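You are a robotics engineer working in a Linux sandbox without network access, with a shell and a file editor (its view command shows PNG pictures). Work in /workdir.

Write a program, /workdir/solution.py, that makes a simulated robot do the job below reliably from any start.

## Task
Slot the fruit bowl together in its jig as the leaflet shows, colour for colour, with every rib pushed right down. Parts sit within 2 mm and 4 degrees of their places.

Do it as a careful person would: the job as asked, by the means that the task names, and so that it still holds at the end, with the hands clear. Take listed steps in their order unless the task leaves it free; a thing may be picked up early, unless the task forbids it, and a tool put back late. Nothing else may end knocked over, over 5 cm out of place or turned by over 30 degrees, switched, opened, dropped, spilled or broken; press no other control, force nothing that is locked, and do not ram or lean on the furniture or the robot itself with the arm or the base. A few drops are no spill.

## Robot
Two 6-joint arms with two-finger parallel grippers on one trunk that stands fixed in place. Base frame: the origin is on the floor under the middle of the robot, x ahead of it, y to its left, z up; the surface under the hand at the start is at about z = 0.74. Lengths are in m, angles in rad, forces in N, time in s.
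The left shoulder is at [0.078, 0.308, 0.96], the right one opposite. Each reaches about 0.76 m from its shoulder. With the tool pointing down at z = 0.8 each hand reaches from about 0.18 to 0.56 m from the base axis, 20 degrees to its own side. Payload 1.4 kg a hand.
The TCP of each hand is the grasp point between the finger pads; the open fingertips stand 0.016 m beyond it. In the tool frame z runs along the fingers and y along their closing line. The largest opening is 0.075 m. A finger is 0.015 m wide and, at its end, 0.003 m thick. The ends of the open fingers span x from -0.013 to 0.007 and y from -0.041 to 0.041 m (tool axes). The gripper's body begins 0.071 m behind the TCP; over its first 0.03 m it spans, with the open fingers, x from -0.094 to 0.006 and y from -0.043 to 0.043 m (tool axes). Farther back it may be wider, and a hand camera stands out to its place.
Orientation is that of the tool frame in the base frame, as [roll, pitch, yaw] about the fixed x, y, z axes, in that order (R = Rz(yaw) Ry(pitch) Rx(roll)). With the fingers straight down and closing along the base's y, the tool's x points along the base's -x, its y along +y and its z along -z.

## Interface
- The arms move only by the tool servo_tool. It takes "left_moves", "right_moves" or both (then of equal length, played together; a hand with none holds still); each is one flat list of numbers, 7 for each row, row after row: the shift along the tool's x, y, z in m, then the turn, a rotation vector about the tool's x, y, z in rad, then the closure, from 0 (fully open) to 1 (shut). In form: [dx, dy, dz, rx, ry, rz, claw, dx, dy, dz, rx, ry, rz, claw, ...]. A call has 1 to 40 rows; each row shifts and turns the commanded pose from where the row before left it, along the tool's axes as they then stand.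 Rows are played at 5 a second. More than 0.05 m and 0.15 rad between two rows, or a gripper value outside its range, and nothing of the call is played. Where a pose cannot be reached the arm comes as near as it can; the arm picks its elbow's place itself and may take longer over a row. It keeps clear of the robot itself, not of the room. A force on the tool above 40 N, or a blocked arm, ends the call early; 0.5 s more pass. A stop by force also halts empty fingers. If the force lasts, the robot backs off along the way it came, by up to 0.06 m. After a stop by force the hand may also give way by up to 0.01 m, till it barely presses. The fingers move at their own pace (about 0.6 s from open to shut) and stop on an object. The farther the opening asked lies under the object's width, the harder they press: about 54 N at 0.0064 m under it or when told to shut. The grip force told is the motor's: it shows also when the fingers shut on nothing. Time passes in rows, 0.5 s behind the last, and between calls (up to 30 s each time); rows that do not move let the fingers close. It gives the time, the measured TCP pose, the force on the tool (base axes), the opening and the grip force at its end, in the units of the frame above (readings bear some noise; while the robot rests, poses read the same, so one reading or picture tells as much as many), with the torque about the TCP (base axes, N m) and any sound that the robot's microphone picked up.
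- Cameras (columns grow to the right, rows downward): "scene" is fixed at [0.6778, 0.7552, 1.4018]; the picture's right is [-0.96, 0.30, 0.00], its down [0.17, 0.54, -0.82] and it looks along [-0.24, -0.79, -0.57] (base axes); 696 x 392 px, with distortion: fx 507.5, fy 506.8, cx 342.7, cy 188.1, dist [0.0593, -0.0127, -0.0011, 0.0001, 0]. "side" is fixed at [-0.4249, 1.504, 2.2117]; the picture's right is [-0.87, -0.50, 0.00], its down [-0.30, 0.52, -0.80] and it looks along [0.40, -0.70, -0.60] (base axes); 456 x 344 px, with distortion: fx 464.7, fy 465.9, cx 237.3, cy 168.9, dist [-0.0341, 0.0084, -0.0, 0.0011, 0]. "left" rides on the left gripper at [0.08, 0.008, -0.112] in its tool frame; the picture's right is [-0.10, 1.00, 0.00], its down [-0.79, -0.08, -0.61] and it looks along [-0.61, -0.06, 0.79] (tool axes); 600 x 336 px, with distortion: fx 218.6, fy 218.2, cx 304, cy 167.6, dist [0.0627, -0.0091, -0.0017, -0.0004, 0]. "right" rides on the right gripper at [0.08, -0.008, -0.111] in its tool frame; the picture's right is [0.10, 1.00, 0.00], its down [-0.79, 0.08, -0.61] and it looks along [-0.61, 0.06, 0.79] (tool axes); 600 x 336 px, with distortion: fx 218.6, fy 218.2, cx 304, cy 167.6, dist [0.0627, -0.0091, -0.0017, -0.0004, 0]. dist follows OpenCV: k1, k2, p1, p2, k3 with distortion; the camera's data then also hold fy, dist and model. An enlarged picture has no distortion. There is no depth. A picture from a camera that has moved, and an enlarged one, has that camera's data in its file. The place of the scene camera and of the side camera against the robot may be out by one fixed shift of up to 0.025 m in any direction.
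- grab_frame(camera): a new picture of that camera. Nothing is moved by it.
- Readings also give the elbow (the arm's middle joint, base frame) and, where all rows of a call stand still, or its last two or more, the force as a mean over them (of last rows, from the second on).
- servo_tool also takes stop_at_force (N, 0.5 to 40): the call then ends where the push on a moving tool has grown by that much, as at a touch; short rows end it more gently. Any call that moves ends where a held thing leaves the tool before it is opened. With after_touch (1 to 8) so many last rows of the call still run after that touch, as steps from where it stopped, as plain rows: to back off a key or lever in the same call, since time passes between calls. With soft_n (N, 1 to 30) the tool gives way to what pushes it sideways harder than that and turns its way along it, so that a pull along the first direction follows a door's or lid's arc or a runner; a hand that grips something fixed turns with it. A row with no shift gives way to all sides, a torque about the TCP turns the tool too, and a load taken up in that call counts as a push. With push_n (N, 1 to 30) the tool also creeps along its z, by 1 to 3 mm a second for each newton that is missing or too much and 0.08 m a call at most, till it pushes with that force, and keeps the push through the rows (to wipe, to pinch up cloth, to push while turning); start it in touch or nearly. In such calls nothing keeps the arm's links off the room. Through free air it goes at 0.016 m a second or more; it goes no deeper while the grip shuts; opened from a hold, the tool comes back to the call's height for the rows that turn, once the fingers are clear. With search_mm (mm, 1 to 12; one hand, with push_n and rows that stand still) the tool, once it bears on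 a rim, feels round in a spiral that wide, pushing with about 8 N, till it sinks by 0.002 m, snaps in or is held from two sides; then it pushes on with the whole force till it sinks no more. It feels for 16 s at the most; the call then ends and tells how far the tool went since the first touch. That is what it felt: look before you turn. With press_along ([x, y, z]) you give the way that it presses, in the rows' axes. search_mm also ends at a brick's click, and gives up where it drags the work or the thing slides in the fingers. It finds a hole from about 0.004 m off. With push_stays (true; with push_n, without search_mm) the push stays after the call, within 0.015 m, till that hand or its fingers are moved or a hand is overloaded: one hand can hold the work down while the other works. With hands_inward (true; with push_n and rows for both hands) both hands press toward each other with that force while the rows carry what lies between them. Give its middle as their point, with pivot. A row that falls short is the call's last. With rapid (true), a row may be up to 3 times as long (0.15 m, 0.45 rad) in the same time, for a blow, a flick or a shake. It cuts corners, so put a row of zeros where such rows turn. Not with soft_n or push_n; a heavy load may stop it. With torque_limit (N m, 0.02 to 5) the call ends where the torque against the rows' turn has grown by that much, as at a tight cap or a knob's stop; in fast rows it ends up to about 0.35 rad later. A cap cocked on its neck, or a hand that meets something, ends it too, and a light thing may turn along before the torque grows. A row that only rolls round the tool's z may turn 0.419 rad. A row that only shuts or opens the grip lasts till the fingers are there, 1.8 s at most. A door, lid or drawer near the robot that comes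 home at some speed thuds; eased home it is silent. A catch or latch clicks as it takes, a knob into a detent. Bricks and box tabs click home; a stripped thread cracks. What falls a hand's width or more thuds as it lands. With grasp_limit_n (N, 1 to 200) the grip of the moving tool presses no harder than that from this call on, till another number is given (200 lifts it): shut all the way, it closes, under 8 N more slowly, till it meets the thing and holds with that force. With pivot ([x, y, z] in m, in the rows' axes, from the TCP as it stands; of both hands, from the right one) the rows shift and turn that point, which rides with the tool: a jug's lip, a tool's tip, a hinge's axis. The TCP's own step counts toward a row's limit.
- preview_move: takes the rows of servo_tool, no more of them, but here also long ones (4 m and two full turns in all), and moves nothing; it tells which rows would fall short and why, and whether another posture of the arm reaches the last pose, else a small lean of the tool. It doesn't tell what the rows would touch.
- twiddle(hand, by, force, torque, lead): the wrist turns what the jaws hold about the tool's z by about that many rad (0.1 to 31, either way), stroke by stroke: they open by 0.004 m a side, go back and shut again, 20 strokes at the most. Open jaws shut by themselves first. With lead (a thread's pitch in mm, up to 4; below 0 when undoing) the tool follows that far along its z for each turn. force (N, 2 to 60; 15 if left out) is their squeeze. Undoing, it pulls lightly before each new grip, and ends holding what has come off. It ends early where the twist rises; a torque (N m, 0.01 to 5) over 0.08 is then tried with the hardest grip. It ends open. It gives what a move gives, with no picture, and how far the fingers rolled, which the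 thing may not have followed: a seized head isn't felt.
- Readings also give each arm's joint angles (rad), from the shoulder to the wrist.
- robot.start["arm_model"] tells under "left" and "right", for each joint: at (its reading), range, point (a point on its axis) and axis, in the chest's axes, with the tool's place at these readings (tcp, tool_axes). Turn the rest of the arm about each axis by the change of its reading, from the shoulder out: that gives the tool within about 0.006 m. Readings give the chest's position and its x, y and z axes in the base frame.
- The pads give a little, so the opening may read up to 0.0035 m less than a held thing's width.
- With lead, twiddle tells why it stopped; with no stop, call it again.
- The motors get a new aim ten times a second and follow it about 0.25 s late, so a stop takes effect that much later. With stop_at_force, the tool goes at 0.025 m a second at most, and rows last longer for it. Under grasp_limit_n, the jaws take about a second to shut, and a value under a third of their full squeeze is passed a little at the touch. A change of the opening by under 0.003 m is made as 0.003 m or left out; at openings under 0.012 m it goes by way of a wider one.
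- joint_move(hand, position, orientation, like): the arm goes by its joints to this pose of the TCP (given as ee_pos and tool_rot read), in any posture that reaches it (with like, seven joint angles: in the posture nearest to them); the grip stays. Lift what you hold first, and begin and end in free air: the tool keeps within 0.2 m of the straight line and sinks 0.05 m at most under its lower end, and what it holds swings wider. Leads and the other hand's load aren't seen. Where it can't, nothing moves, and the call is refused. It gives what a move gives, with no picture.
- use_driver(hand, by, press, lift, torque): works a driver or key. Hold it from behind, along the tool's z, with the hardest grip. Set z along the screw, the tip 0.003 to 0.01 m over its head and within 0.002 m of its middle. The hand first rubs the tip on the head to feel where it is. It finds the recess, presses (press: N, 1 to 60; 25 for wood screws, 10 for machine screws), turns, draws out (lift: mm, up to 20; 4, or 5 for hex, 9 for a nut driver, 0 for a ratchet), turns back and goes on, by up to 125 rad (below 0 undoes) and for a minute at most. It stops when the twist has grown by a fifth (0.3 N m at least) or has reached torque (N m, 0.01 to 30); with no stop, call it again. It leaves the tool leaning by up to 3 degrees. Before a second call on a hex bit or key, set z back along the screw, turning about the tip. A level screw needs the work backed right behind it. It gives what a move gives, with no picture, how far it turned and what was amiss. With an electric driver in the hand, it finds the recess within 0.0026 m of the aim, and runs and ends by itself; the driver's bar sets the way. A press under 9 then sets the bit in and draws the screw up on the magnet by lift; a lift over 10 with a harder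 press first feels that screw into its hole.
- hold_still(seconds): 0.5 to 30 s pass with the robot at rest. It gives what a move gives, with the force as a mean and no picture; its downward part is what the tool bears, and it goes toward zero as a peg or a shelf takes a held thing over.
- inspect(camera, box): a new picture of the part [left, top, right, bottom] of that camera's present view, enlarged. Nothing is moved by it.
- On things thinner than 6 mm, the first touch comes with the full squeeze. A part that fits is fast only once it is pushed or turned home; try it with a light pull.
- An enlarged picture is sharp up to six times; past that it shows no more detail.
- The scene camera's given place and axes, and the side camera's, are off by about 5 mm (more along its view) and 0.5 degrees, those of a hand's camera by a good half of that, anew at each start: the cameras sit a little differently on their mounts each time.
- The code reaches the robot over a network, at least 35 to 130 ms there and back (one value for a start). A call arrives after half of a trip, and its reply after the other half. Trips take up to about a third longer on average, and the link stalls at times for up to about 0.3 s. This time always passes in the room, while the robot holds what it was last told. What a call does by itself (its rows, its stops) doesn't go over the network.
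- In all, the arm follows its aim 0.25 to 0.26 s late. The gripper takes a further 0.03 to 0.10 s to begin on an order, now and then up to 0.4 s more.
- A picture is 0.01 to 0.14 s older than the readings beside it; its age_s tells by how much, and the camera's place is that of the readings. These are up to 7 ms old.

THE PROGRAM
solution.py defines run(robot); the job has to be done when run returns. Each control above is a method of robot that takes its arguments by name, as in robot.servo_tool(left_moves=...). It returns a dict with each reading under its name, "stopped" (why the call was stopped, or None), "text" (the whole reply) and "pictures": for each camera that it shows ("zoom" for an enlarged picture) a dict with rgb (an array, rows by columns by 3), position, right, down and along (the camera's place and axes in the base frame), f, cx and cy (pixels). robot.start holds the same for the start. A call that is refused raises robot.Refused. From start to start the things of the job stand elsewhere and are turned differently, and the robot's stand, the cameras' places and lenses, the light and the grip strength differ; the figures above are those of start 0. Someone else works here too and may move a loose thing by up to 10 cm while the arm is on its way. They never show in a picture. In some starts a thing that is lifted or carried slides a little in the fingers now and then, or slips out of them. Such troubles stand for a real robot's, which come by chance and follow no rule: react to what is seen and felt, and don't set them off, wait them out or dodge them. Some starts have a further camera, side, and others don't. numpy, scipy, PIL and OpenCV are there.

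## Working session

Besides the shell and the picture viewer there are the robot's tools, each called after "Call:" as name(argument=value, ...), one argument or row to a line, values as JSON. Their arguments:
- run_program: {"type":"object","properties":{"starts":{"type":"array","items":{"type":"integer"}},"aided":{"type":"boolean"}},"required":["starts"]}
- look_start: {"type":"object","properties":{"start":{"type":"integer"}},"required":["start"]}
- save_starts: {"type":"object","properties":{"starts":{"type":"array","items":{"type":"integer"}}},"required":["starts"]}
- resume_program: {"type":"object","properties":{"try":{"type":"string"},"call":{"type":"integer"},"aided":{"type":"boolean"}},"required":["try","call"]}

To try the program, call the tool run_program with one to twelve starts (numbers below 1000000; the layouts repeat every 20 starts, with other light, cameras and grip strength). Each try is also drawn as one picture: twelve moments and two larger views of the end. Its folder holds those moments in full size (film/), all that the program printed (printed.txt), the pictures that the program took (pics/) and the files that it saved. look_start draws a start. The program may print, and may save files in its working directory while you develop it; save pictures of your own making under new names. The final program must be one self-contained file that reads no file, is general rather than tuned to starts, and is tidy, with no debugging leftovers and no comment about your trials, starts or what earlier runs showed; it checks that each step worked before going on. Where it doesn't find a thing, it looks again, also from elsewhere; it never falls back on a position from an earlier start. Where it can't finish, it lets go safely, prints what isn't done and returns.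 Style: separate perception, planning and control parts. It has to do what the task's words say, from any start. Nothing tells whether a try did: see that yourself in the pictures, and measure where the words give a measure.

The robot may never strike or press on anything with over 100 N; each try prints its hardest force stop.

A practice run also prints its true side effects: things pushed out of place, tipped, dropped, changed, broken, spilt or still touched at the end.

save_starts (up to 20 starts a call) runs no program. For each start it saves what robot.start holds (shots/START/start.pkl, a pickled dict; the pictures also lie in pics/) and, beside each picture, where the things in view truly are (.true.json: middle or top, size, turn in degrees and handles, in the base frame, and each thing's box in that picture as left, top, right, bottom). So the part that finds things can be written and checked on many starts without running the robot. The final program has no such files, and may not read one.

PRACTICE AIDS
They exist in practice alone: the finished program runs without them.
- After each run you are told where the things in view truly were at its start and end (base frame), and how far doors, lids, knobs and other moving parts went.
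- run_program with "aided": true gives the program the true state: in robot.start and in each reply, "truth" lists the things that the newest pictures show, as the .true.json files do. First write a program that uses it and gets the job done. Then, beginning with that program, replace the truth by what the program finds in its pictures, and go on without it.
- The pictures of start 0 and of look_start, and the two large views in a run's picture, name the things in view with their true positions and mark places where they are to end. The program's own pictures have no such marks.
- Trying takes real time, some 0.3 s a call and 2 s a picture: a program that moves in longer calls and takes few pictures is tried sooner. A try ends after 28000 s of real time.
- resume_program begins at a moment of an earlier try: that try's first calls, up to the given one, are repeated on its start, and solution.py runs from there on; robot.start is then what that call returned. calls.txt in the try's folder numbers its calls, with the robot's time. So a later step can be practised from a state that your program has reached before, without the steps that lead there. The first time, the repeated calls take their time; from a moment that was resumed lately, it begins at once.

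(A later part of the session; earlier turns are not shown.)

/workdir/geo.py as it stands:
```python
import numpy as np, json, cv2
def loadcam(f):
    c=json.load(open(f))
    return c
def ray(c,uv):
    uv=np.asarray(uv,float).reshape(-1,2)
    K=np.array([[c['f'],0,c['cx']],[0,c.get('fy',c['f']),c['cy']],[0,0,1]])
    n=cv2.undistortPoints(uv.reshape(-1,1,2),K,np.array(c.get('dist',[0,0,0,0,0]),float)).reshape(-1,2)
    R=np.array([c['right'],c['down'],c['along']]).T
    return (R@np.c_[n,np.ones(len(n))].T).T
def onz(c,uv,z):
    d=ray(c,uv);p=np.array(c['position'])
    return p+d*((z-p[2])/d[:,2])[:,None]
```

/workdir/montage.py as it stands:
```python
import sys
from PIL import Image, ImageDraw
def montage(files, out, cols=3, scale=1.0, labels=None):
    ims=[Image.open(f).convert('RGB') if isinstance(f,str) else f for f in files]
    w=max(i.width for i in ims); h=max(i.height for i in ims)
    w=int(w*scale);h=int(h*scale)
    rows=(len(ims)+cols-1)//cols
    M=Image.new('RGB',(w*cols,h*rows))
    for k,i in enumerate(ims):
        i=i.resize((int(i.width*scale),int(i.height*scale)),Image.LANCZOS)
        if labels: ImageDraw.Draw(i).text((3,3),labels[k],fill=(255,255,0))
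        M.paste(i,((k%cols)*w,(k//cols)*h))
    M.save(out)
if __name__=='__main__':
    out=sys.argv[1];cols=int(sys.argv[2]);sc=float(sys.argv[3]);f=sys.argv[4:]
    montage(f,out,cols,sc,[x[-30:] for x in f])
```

Call:
run_program(
  starts=[0],
)

```text
start 0: the program ran to its end; ended at 23 s after 30 calls; force stops 0; side effects: none; picture: runs/004_start0/film.png
truly, at the start (base frame, m): long maple rib middle [0.558, 0.203, 0.785], turned -6.0 degrees; long padauk rib middle [0.568, 0.298, 0.785], turned -6.0 degrees; long walnut rib middle [0.551, 0.139, 0.785], turned -6.0 degrees; long walnut rib middle [0.561, 0.235, 0.785], turned -6.0 degrees; long padauk rib middle [0.555, 0.171, 0.785], turned -6.0 degrees; long maple rib middle [0.565, 0.267, 0.785], turned -6.0 degrees; short maple rib middle [0.499, -0.356, 0.785], turned -6.0 degrees; short oak rib middle [0.509, -0.26, 0.784], turned -6.0 degrees; short padauk rib middle [0.493, -0.42, 0.784], turned -6.0 degrees; short walnut rib middle [0.506, -0.292, 0.784], turned -6.0 degrees; short padauk rib middle [0.513, -0.229, 0.784], turned -6.0 degrees; short oak rib middle [0.496, -0.388, 0.784], turned -6.0 degrees; short maple rib middle [0.503, -0.324, 0.785], turned -6.0 degrees
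truly, at the end (base frame, m): long maple rib middle [0.558, 0.203, 0.785], turned -6.0 degrees; long padauk rib middle [0.568, 0.298, 0.785], turned -6.0 degrees; long walnut rib middle [0.551, 0.139, 0.785], turned -6.0 degrees; long walnut rib middle [0.561, 0.235, 0.785], turned -6.0 degrees; long padauk rib middle [0.555, 0.171, 0.785], turned -6.0 degrees; long maple rib middle [0.565, 0.267, 0.785], turned -6.0 degrees; short maple rib middle [0.499, -0.356, 0.785], turned -6.0 degrees; short oak rib middle [0.509, -0.26, 0.784], turned -6.0 degrees; short padauk rib middle [0.493, -0.42, 0.784], turned -6.0 degrees; short walnut rib middle [0.506, -0.292, 0.784], turned -6.0 degrees; short padauk rib middle [0.513, -0.229, 0.784], turned -6.0 degrees; short oak rib middle [0.496, -0.388, 0.784], turned -6.0 degrees; short maple rib middle [0.503, -0.324, 0.785], turned -6.0 degrees; bowl leaflet middle [0.78, -0.167, 0.873], turned -97.0 degrees
right t 2.9 cmd [ 0.36 -0.2   0.95] err mm [-4.3 -0.8 -0.5] deg [0.1202 0.189  0.3392] F [-1.6, -1.0, -1.1] w 0.0749 q [0.321, 0.087, 0.0, 1.843, 0.958, 1.513, -0.201] None
right t 4.7 cmd [ 0.43 -0.1   0.87] err mm [-3.8 -2.7  1.7] deg [0.0206 0.5768 0.271 ] F [-1.7, -1.9, 0.7] w 0.0749 q [0.51, 0.483, 0.0, 1.649, 0.709, 1.731, 0.48] None
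right t 8.1 cmd [ 0.5  -0.06  0.88] err mm [-0.5  0.4  3.4] deg [ 0.0229 -0.7116 -0.071 ] F [-3.1, -1.2, -1.1] w 0.0749 q [0.45, 0.817, 0.0, 1.059, 1.012, 1.21, -0.97] None
right t 11.5 cmd [ 0.36 -0.25  0.95] err mm [ 2.9  2.6 -2.6] deg [0.4923 0.0029 0.6642] F [2.2, 0.7, 0.8] w 0.0749 q [0.148, 0.307, 0.0, 1.599, 1.236, 1.562, 0.136] None
left t 15.0 cmd [0.45 0.03 0.9 ] err mm [1.5 3.4 3.9] deg [-0.1501 -0.5375  0.7682] F [-3.7, 1.9, -0.8] w 0.0749 q [0.541, 0.705, 0.0, 1.168, 1.061, 1.183, -1.084] None
left t 18.8 cmd [0.36 0.05 0.92] err mm [ 0.4  1.4 -4.6] deg [ 0.1487  0.6875 -0.0242] F [-2.4, 1.6, -1.4] w 0.0749 q [0.621, 0.63, 0.0, 1.251, 1.271, 1.564, 0.621] None
right t 22.6 cmd [ 0.36 -0.1   0.98] err mm [-0.9 -2.3 -2.2] deg [-0.4276  0.0162 -0.4393] F [-2.2, 1.1, -0.8] w 0.0749 q [0.22, 0.04, 0.0, 2.044, 0.613, 0.496, -1.075] None
```

```bash
cd /workdir; ls runs/004_start0/pics/*.png; python3 montage.py m1.png 2 1.3 runs/004_start0/pics/00[1-7]*zoom*.png;  python3 montage.py m2.png 3 1 $(ls runs/004_start0/pics/*.png | tail -n +12)
```

```text
runs/004_start0/pics/000_left.png
runs/004_start0/pics/000_right.png
runs/004_start0/pics/000_scene.png
runs/004_start0/pics/000_side.png
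runs/004_start0/pics/001_zoom.png
runs/004_start0/pics/002_zoom.png
runs/004_start0/pics/003_zoom.png
runs/004_start0/pics/004_zoom.png
runs/004_start0/pics/005_zoom.png
runs/004_start0/pics/006_zoom.png
runs/004_start0/pics/007_zoom.png
runs/004_start0/pics/009_right.png
runs/004_start0/pics/011_right.png
runs/004_start0/pics/012_zoom.png
runs/004_start0/pics/013_zoom.png
runs/004_start0/pics/016_right.png
runs/004_start0/pics/017_zoom.png
runs/004_start0/pics/018_zoom.png
runs/004_start0/pics/019_zoom.png
runs/004_start0/pics/020_zoom.png
runs/004_start0/pics/024_left.png
runs/004_start0/pics/025_zoom.png
runs/004_start0/pics/026_zoom.png
runs/004_start0/pics/027_zoom.png
runs/004_start0/pics/031_right.png
runs/004_start0/pics/032_left.png
runs/004_start0/pics/033_scene.png
```

View /workdir/m1.png

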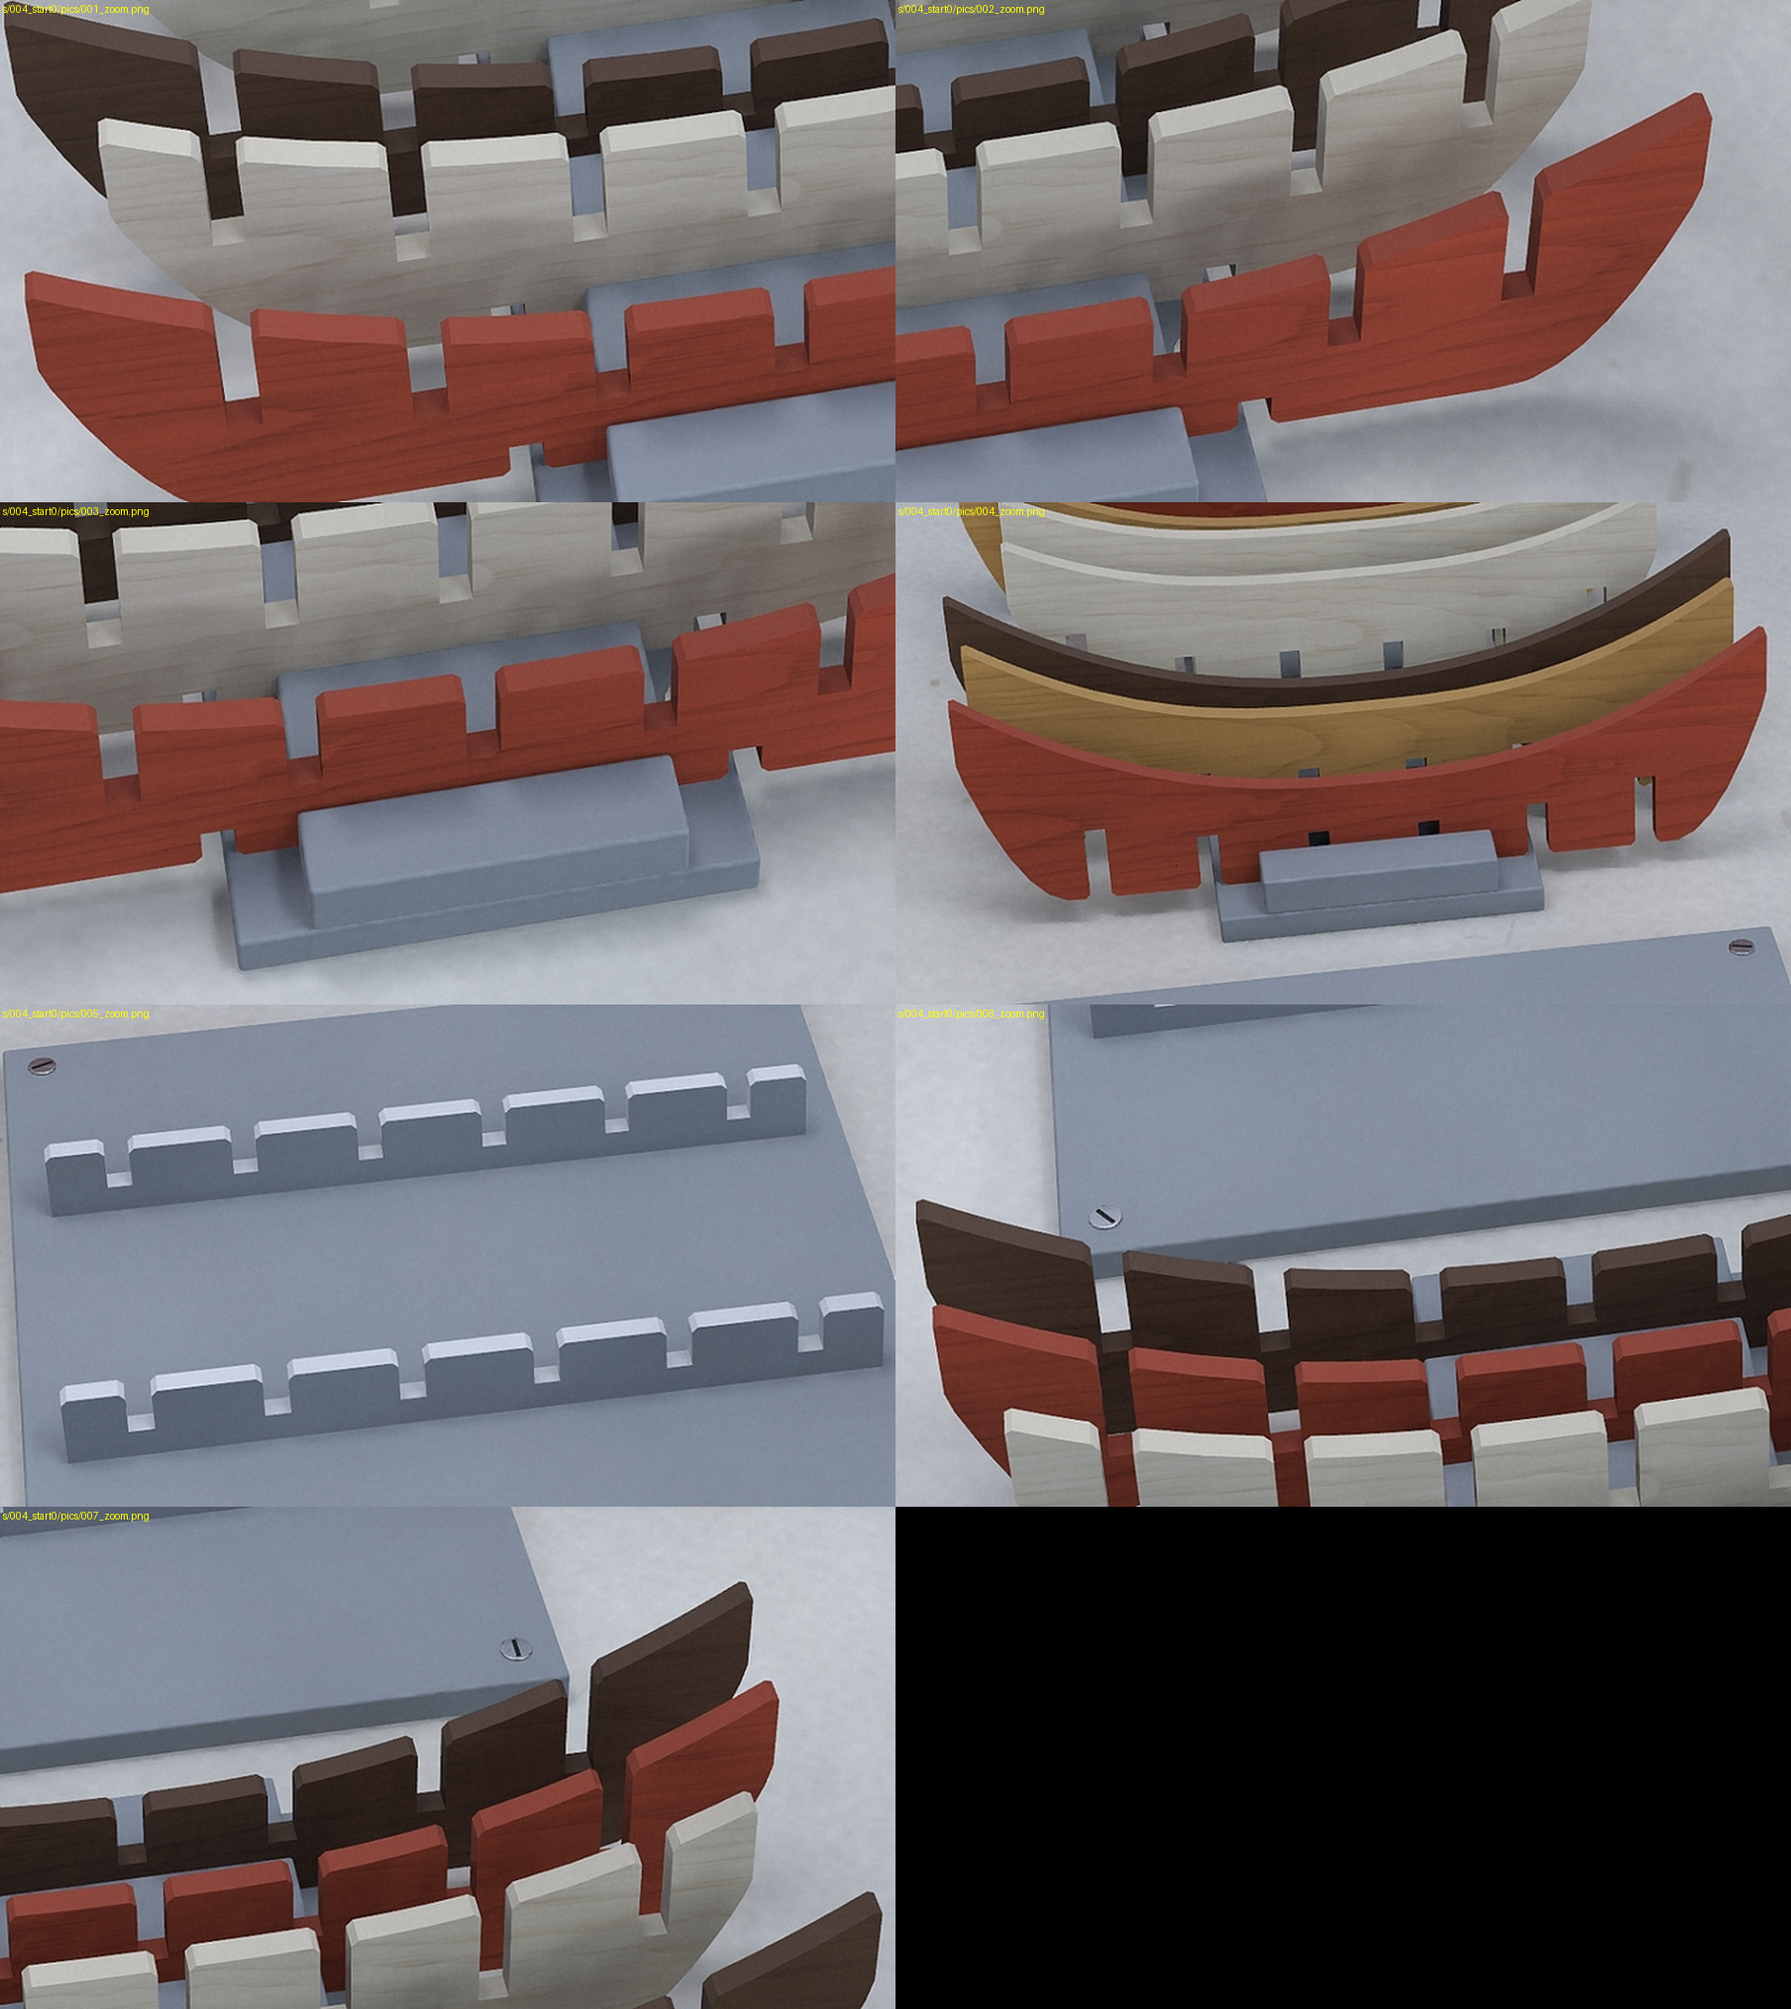

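View /workdir/m2.png

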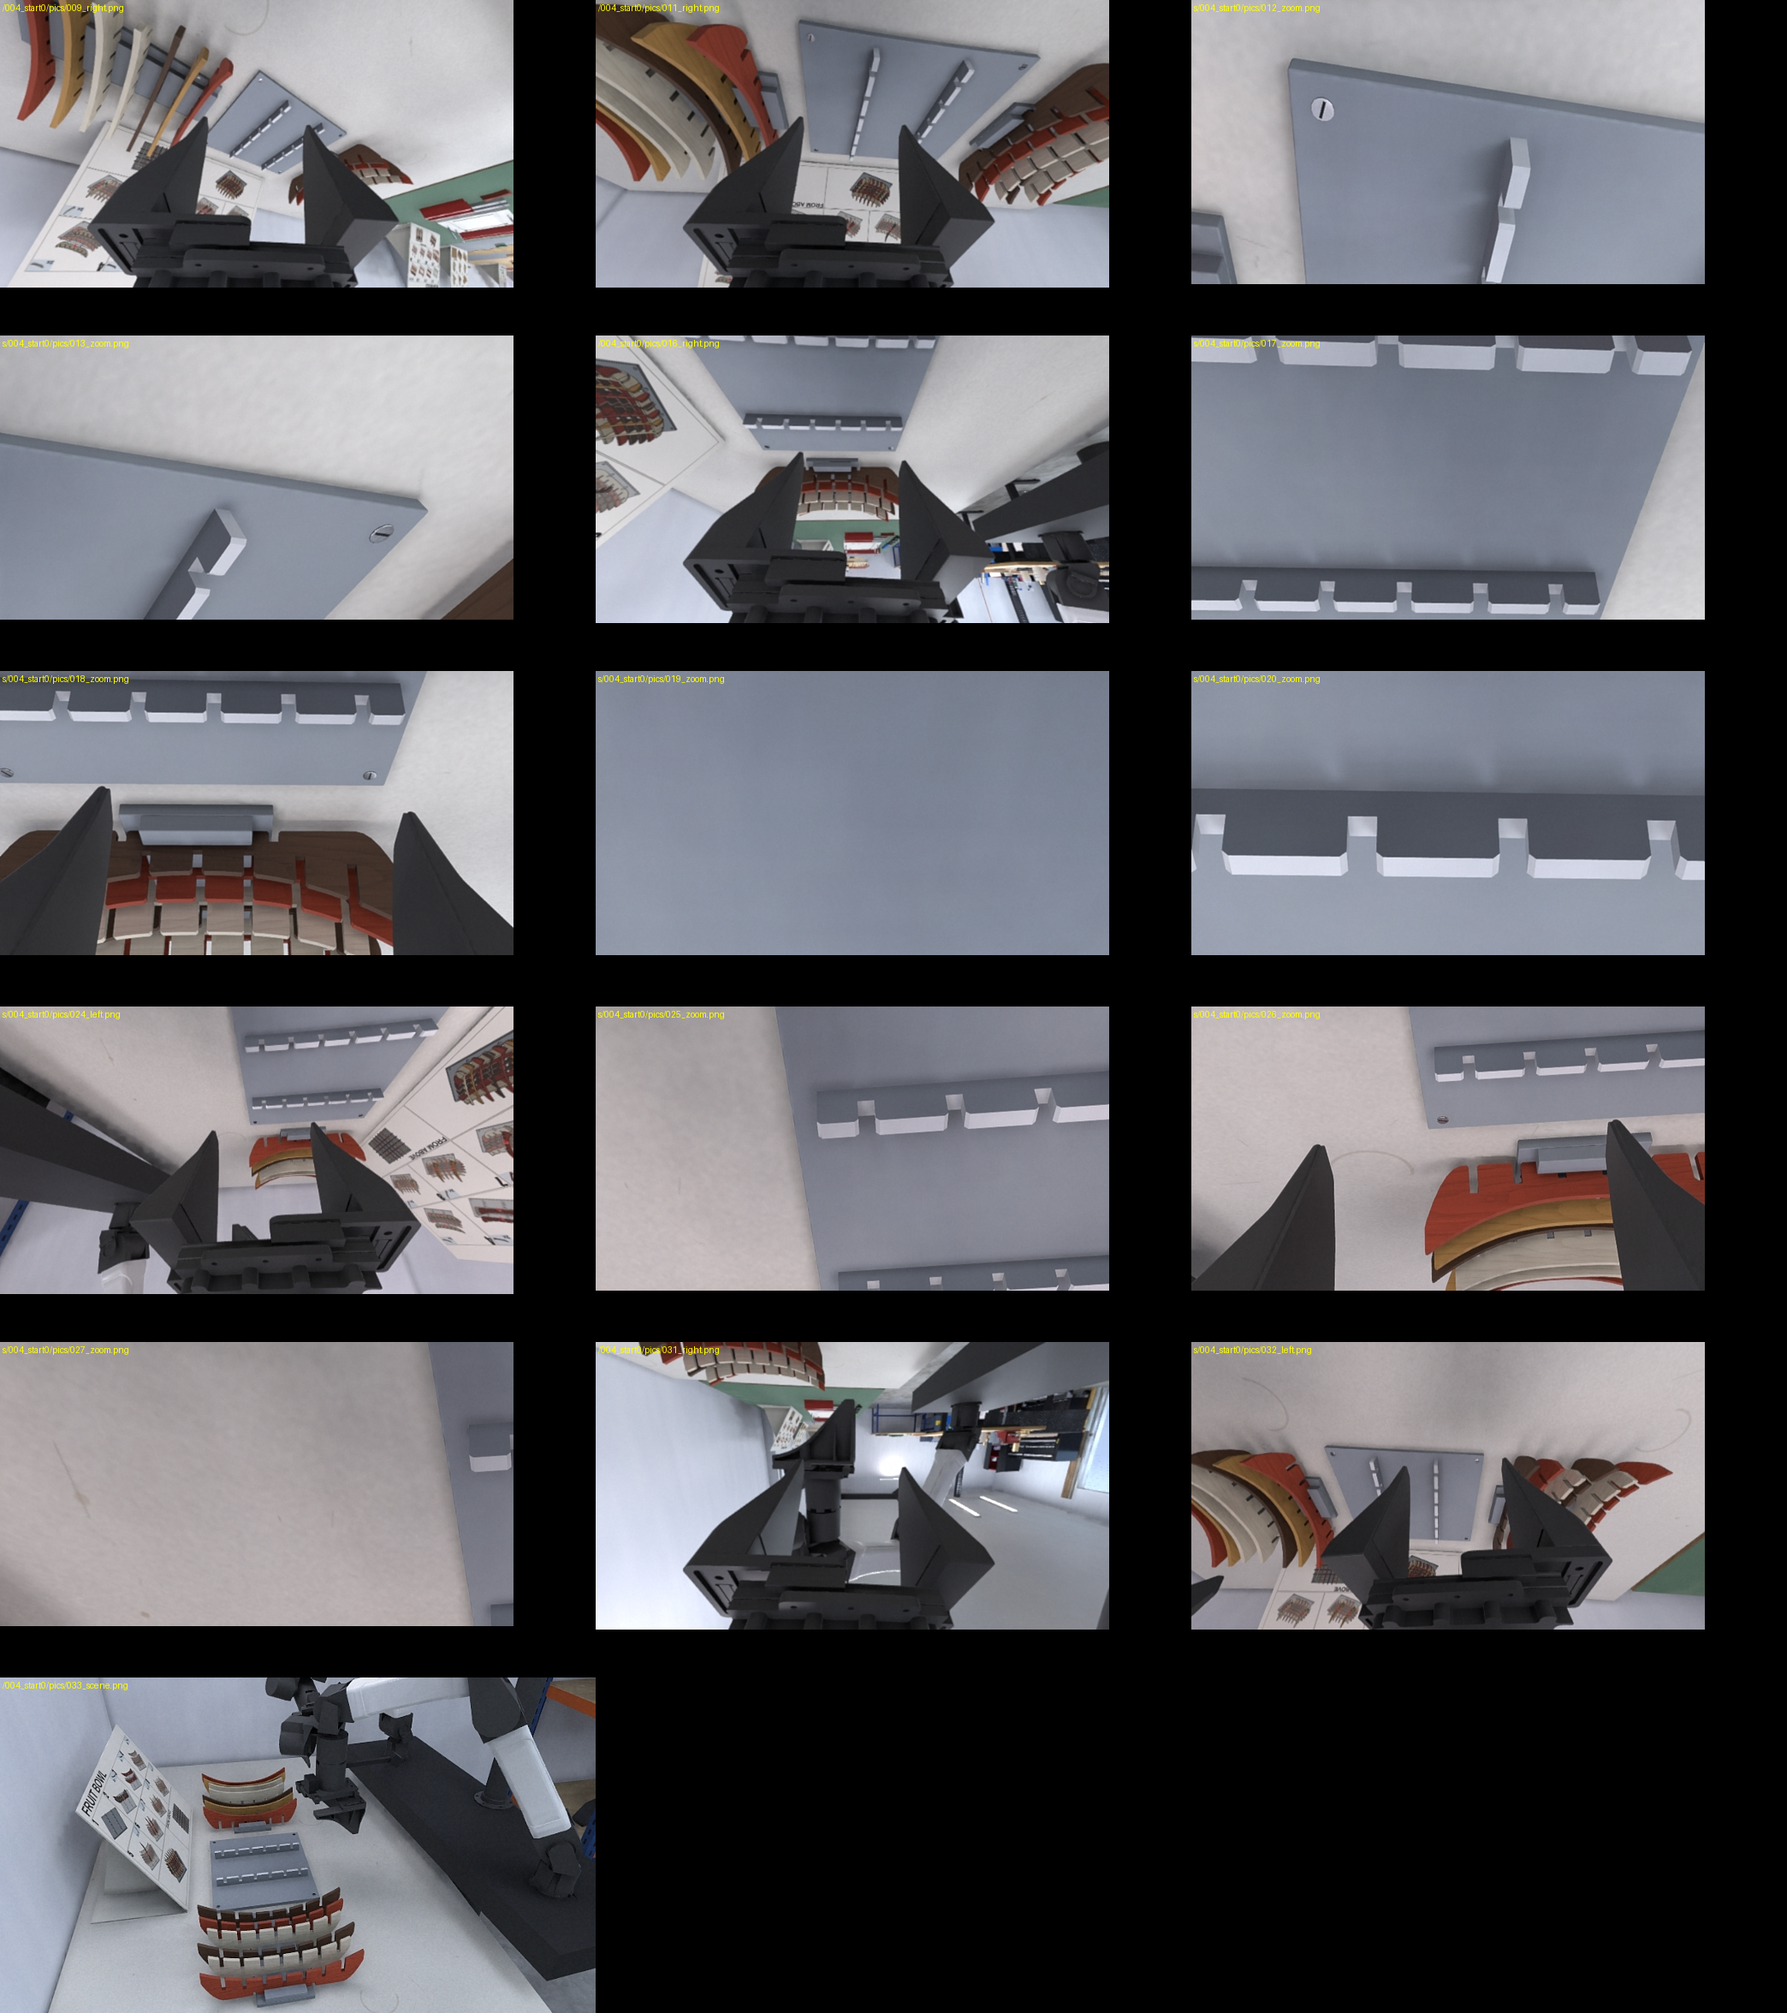

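```bash
cd /workdir; cat > rect.py <<'E'
import numpy as np, json, cv2
from geo import *
def proj(c,P):
    R=np.array([c['right'],c['down'],c['along']]);X=(P-np.array(c['position']))@R.T
    x=X[...,0]/X[...,2];y=X[...,1]/X[...,2]
    d=c.get('dist')
    if d is not None:
        r2=x*x+y*y;k=1+d[0]*r2+d[1]*r2*r2
        x,y=x*k+2*d[2]*x*y+d[3]*(r2+2*x*x),y*k+d[2]*(r2+2*y*y)+2*d[3]*x*y
    return np.stack([c['f']*x+c['cx'],c.get('fy',c['f'])*y+c['cy']],-1)
def rectify(files,O,A,B,ar,br,res=0.0002,shift=(0,0,0)):
    a=np.arange(ar[0],ar[1],res);b=np.arange(br[1],br[0],-res)
    P=np.array(O)+a[None,:,None]*np.array(A)+b[:,None,None]*np.array(B)
    out=np.zeros(P.shape,np.uint8)
    for f in files:
        c=loadcam(f+'.json');im=cv2.imread(f+'.png');c['position']=np.array(c['position'])+shift
        uv=proj(c,P).astype(np.float32)
        w=cv2.remap(im,uv[...,0],uv[...,1],cv2.INTER_CUBIC)
        ok=(uv[...,0]>1)&(uv[...,0]<im.shape[1]-2)&(uv[...,1]>1)&(uv[...,1]<im.shape[0]-2)
        out[ok]=w[ok]
    for x in np.arange(np.ceil(ar[0]*100),ar[1]*100):
        u=int((x/100-ar[0])/res);cv2.line(out,(u,0),(u,8),(0,255,255));cv2.putText(out,'%d'%(x*10),(u-8,20),0,0.35,(0,255,255))
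        for y in np.arange(np.ceil(br[0]*100),br[1]*100): cv2.circle(out,(u,int((br[1]-y/100)/res)),1,(0,255,255),-1)
    for y in np.arange(np.ceil(br[0]*100),br[1]*100):
        v=int((br[1]-y/100)/res);cv2.putText(out,'%d'%(y*10),(2,v+4),0,0.35,(0,255,255))
    return out
if __name__=='__main__':
    a=np.radians(-6);u=np.array([np.cos(a),np.sin(a),0]);v=np.array([-u[1],u[0],0]);z=np.array([0,0,1.])
    D='runs/004_start0/pics/'
    A=rectify([D+'001_zoom',D+'002_zoom',D+'003_zoom'],np.array([0.568,0.298,0.749])+0.003*v,u,z,(-0.17,0.17),(-0.03,0.11))
    B=rectify([D+'004_zoom'],np.array([0.513,-0.229,0.749])+0.003*v,u,z,(-0.17,0.17),(-0.03,0.11))
    C=rectify([D+'005_zoom'],np.array([0.532,-0.045,0.749])+0.054*v,u,z,(-0.17,0.17),(-0.03,0.06))
    cv2.imwrite('m1.png',np.vstack([A,B,C]))
E
python3 rect.py
```

```text
(no output)
```

View /workdir/m1.png

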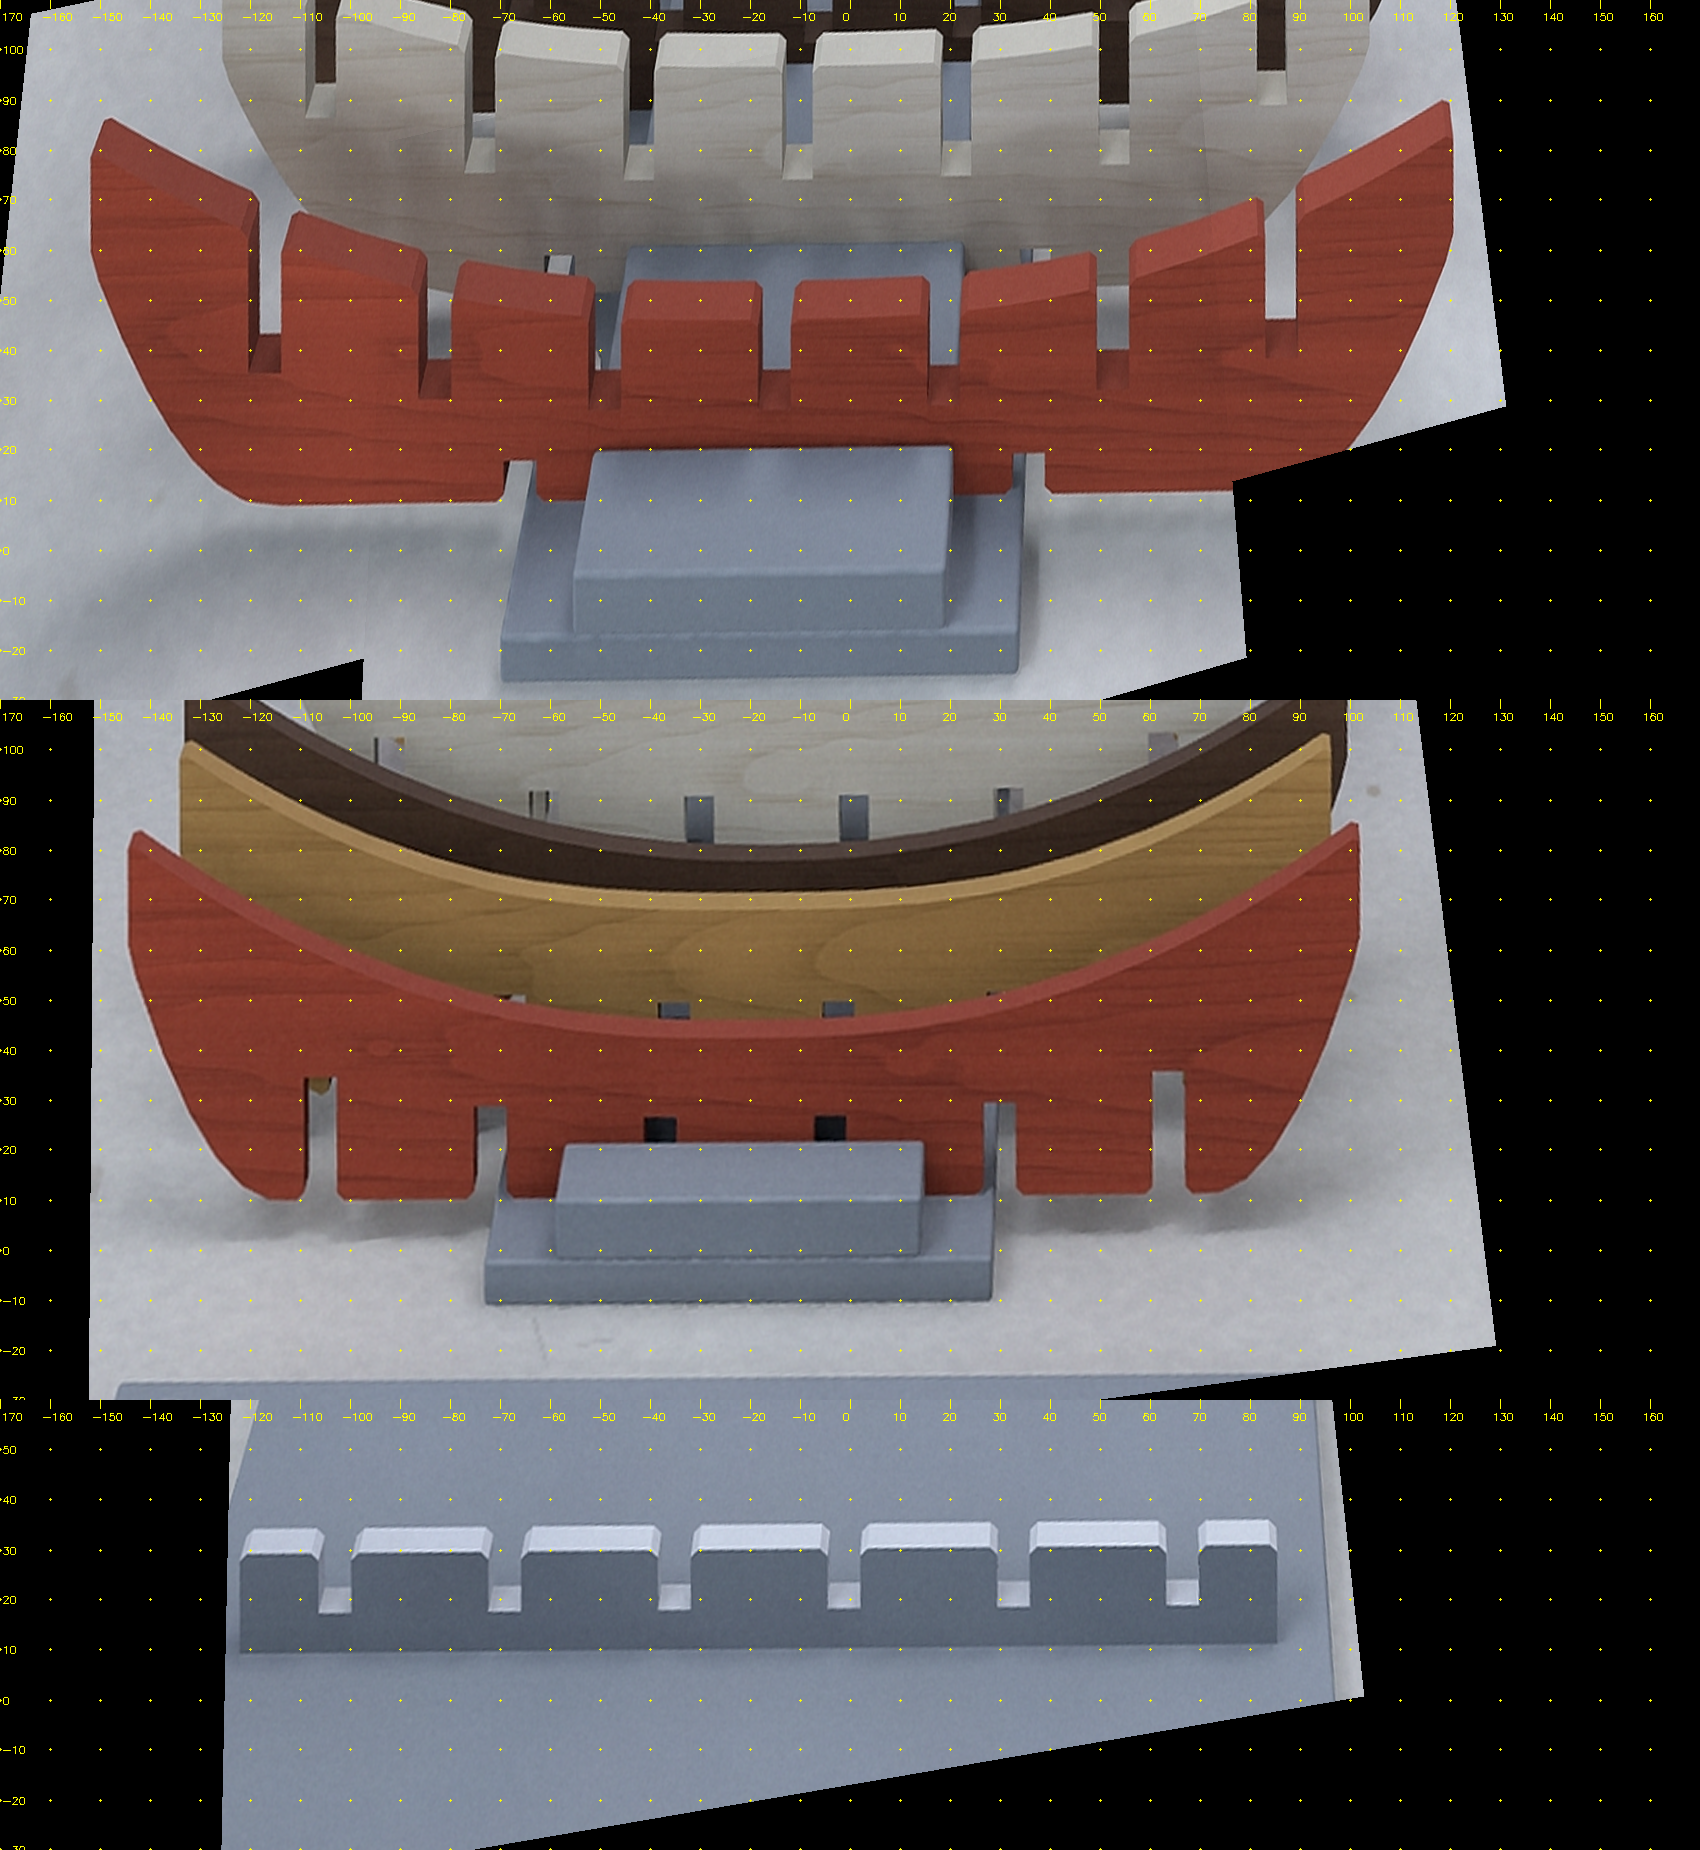

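```bash
mkdir -p /workdir/src; cd /workdir; cat > src/a_head.py <<'E'
import numpy as np
import cv2
from scipy.spatial.transform import Rotation

MM = 0.001
DEG = np.pi / 180
X, Y, Z = np.eye(3)


def turn(rotvec):
    return cv2.Rodrigues(np.asarray(rotvec, float))[0]


def rotvec(R):
    return Rotation.from_matrix(R).as_rotvec()


def frame(p=(0, 0, 0), R=None):
    T = np.eye(4)
    T[:3, 3] = p
    if R is not None:
        T[:3, :3] = R
    return T


def shift(x=0.0, y=0.0, z=0.0):
    return frame((x, y, z))


def spin(axis, angle):
    return frame(R=turn(axis * angle))


def inv(T):
    return frame(-T[:3, :3].T @ T[:3, 3], T[:3, :3].T)


def carry(T, points):
    return np.asarray(points) @ T[:3, :3].T + T[:3, 3]


def nudge(step):
    """The pose change made of a shift (first three numbers) and a rotation vector."""
    return frame(step[:3], turn(step[3:]))


def gap(A, B):
    """The step, in the axes of A, that leads from pose A to pose B."""
    D = inv(A) @ B
    return np.r_[D[:3, 3], rotvec(D[:3, :3])]
E
cat > dev_model.py <<'E'
exec(open('/workdir/src/a_head.py').read())
import json
G=dict(pitch=34,slot=6.5,ch=1.2,chv=1.2,t=6,A=124,B=140,top0=30,top1=42,texp=2,rho0=0.72,bot1=50,bexp=2,notch=8,nslot=6.5,combH=20,combL=207,combT=6,combS=6.5,combD=8,combV=51,cch=1.2,
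       plU=235,plV=265,plT=8,rkW=100,rkT=8,blW=72,blH=12,rkS=7,rkP=32,rkE=10,blE=25,half=0.0)
def rib_outline(long,off,g):
    A,B=(g['B'],g['A']) if long else (g['A'],g['B'])
    L=A*(1-(abs(off)/B)**3)**(1/3)
    rho=lambda a:((abs(a)/A)**3+(abs(off)/B)**3)**(1/3)
    top=lambda a:g['top0']+g['top1']*rho(a)**g['texp']
    bot=lambda a:g['bot1']*(max(0,rho(a)-g['rho0'])/(1-g['rho0']))**g['bexp']
    def run(f,cuts,sgn):
        pts=[];a=-L+(g['ch'] if sgn<0 else 0)
        if sgn<0: pts.append((-L,f(-L)-g['chv']))
        for c,w,d in cuts:
            e=c-w/2-g['ch']
            pts+=[(x,f(x)) for x in np.linspace(a,e,12 if (a<-100 and sgn>0) else 5)]
            pts+=[(c-w/2,f(c-w/2)+sgn*g['chv']),(c-w/2,d),(c+w/2,d),(c+w/2,f(c+w/2)+sgn*g['chv'])]
            a=c+w/2+g['ch']
        n=(12 if sgn>0 else 5) if cuts else 31
        pts+=[(x,f(x)) for x in np.linspace(a,L-(g['ch'] if sgn<0 else 0),n)]
        if sgn<0: pts.append((L,f(L)-g['chv']))
        return pts
    mid=lambda c:(top(c)+bot(c))/2+g['half']*(-1 if long else 1)
    if long:
        lo=run(bot,[(c,g['nslot'],g['notch']) for c in(-g['combV'],g['combV'])],1)
        hi=run(top,[(c,g['slot'],mid(c)) for c in g['pitch']*np.arange(-3,4)],-1)
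    else:
        lo=run(bot,[(c,g['slot'],mid(c)) for c in g['pitch']*np.arange(-2.5,3)],1);hi=run(top,[],-1)
    return np.array(lo+hi[::-1])*MM
def comb_outline(g):
    H=g['combH'];c=g['cch'];L=g['combL']/2;w=g['combS']/2
    p=[(-L,H-c),(-L+c,H)]
    for s in g['pitch']*np.arange(-2.5,3):
        p+=[(s-w-c,H),(s-w,H-c),(s-w,g['combD']),(s+w,g['combD']),(s+w,H-c),(s+w+c,H)]
    p+=[(L-c,H),(L,H-c)]
    return np.array([(-L,0),(L,0)]+p[::-1])*MM
def rect(w,z0,z1): return np.array([(-w/2,z0),(w/2,z0),(w/2,z1),(-w/2,z1)])*MM
E
cat > t1.py <<'E'
from dev_model import *
import rect as RC
a=np.radians(-6);u=np.array([np.cos(a),np.sin(a),0]);v=np.array([-u[1],u[0],0]);z=np.array([0,0,1.])
D='runs/004_start0/pics/'
res=0.00017
A=RC.rectify([D+'001_zoom',D+'002_zoom',D+'003_zoom'],np.array([0.568,0.298,0.749])+0.003*v-0.0152*u+0.0103*z,u+0.0105*z,z,(-0.15,0.15),(-0.02,0.09),res)
B=RC.rectify([D+'004_zoom'],np.array([0.513,-0.229,0.749])+0.003*v-0.0212*u+0.0108*z,u+0.008*z,z,(-0.15,0.15),(-0.02,0.09),res)
for im,o in((A,rib_outline(True,51,G)),(B,rib_outline(False,34,G))):
    cv2.polylines(im,[np.int32(np.c_[(o[:,0]+0.15)/res,(0.09-o[:,1])/res]*16)],True,(0,255,0),1,cv2.LINE_AA,4)
cv2.imwrite('m1.png',np.vstack([A,B]))
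E
python3 t1.py
```

```text
(no output)
```

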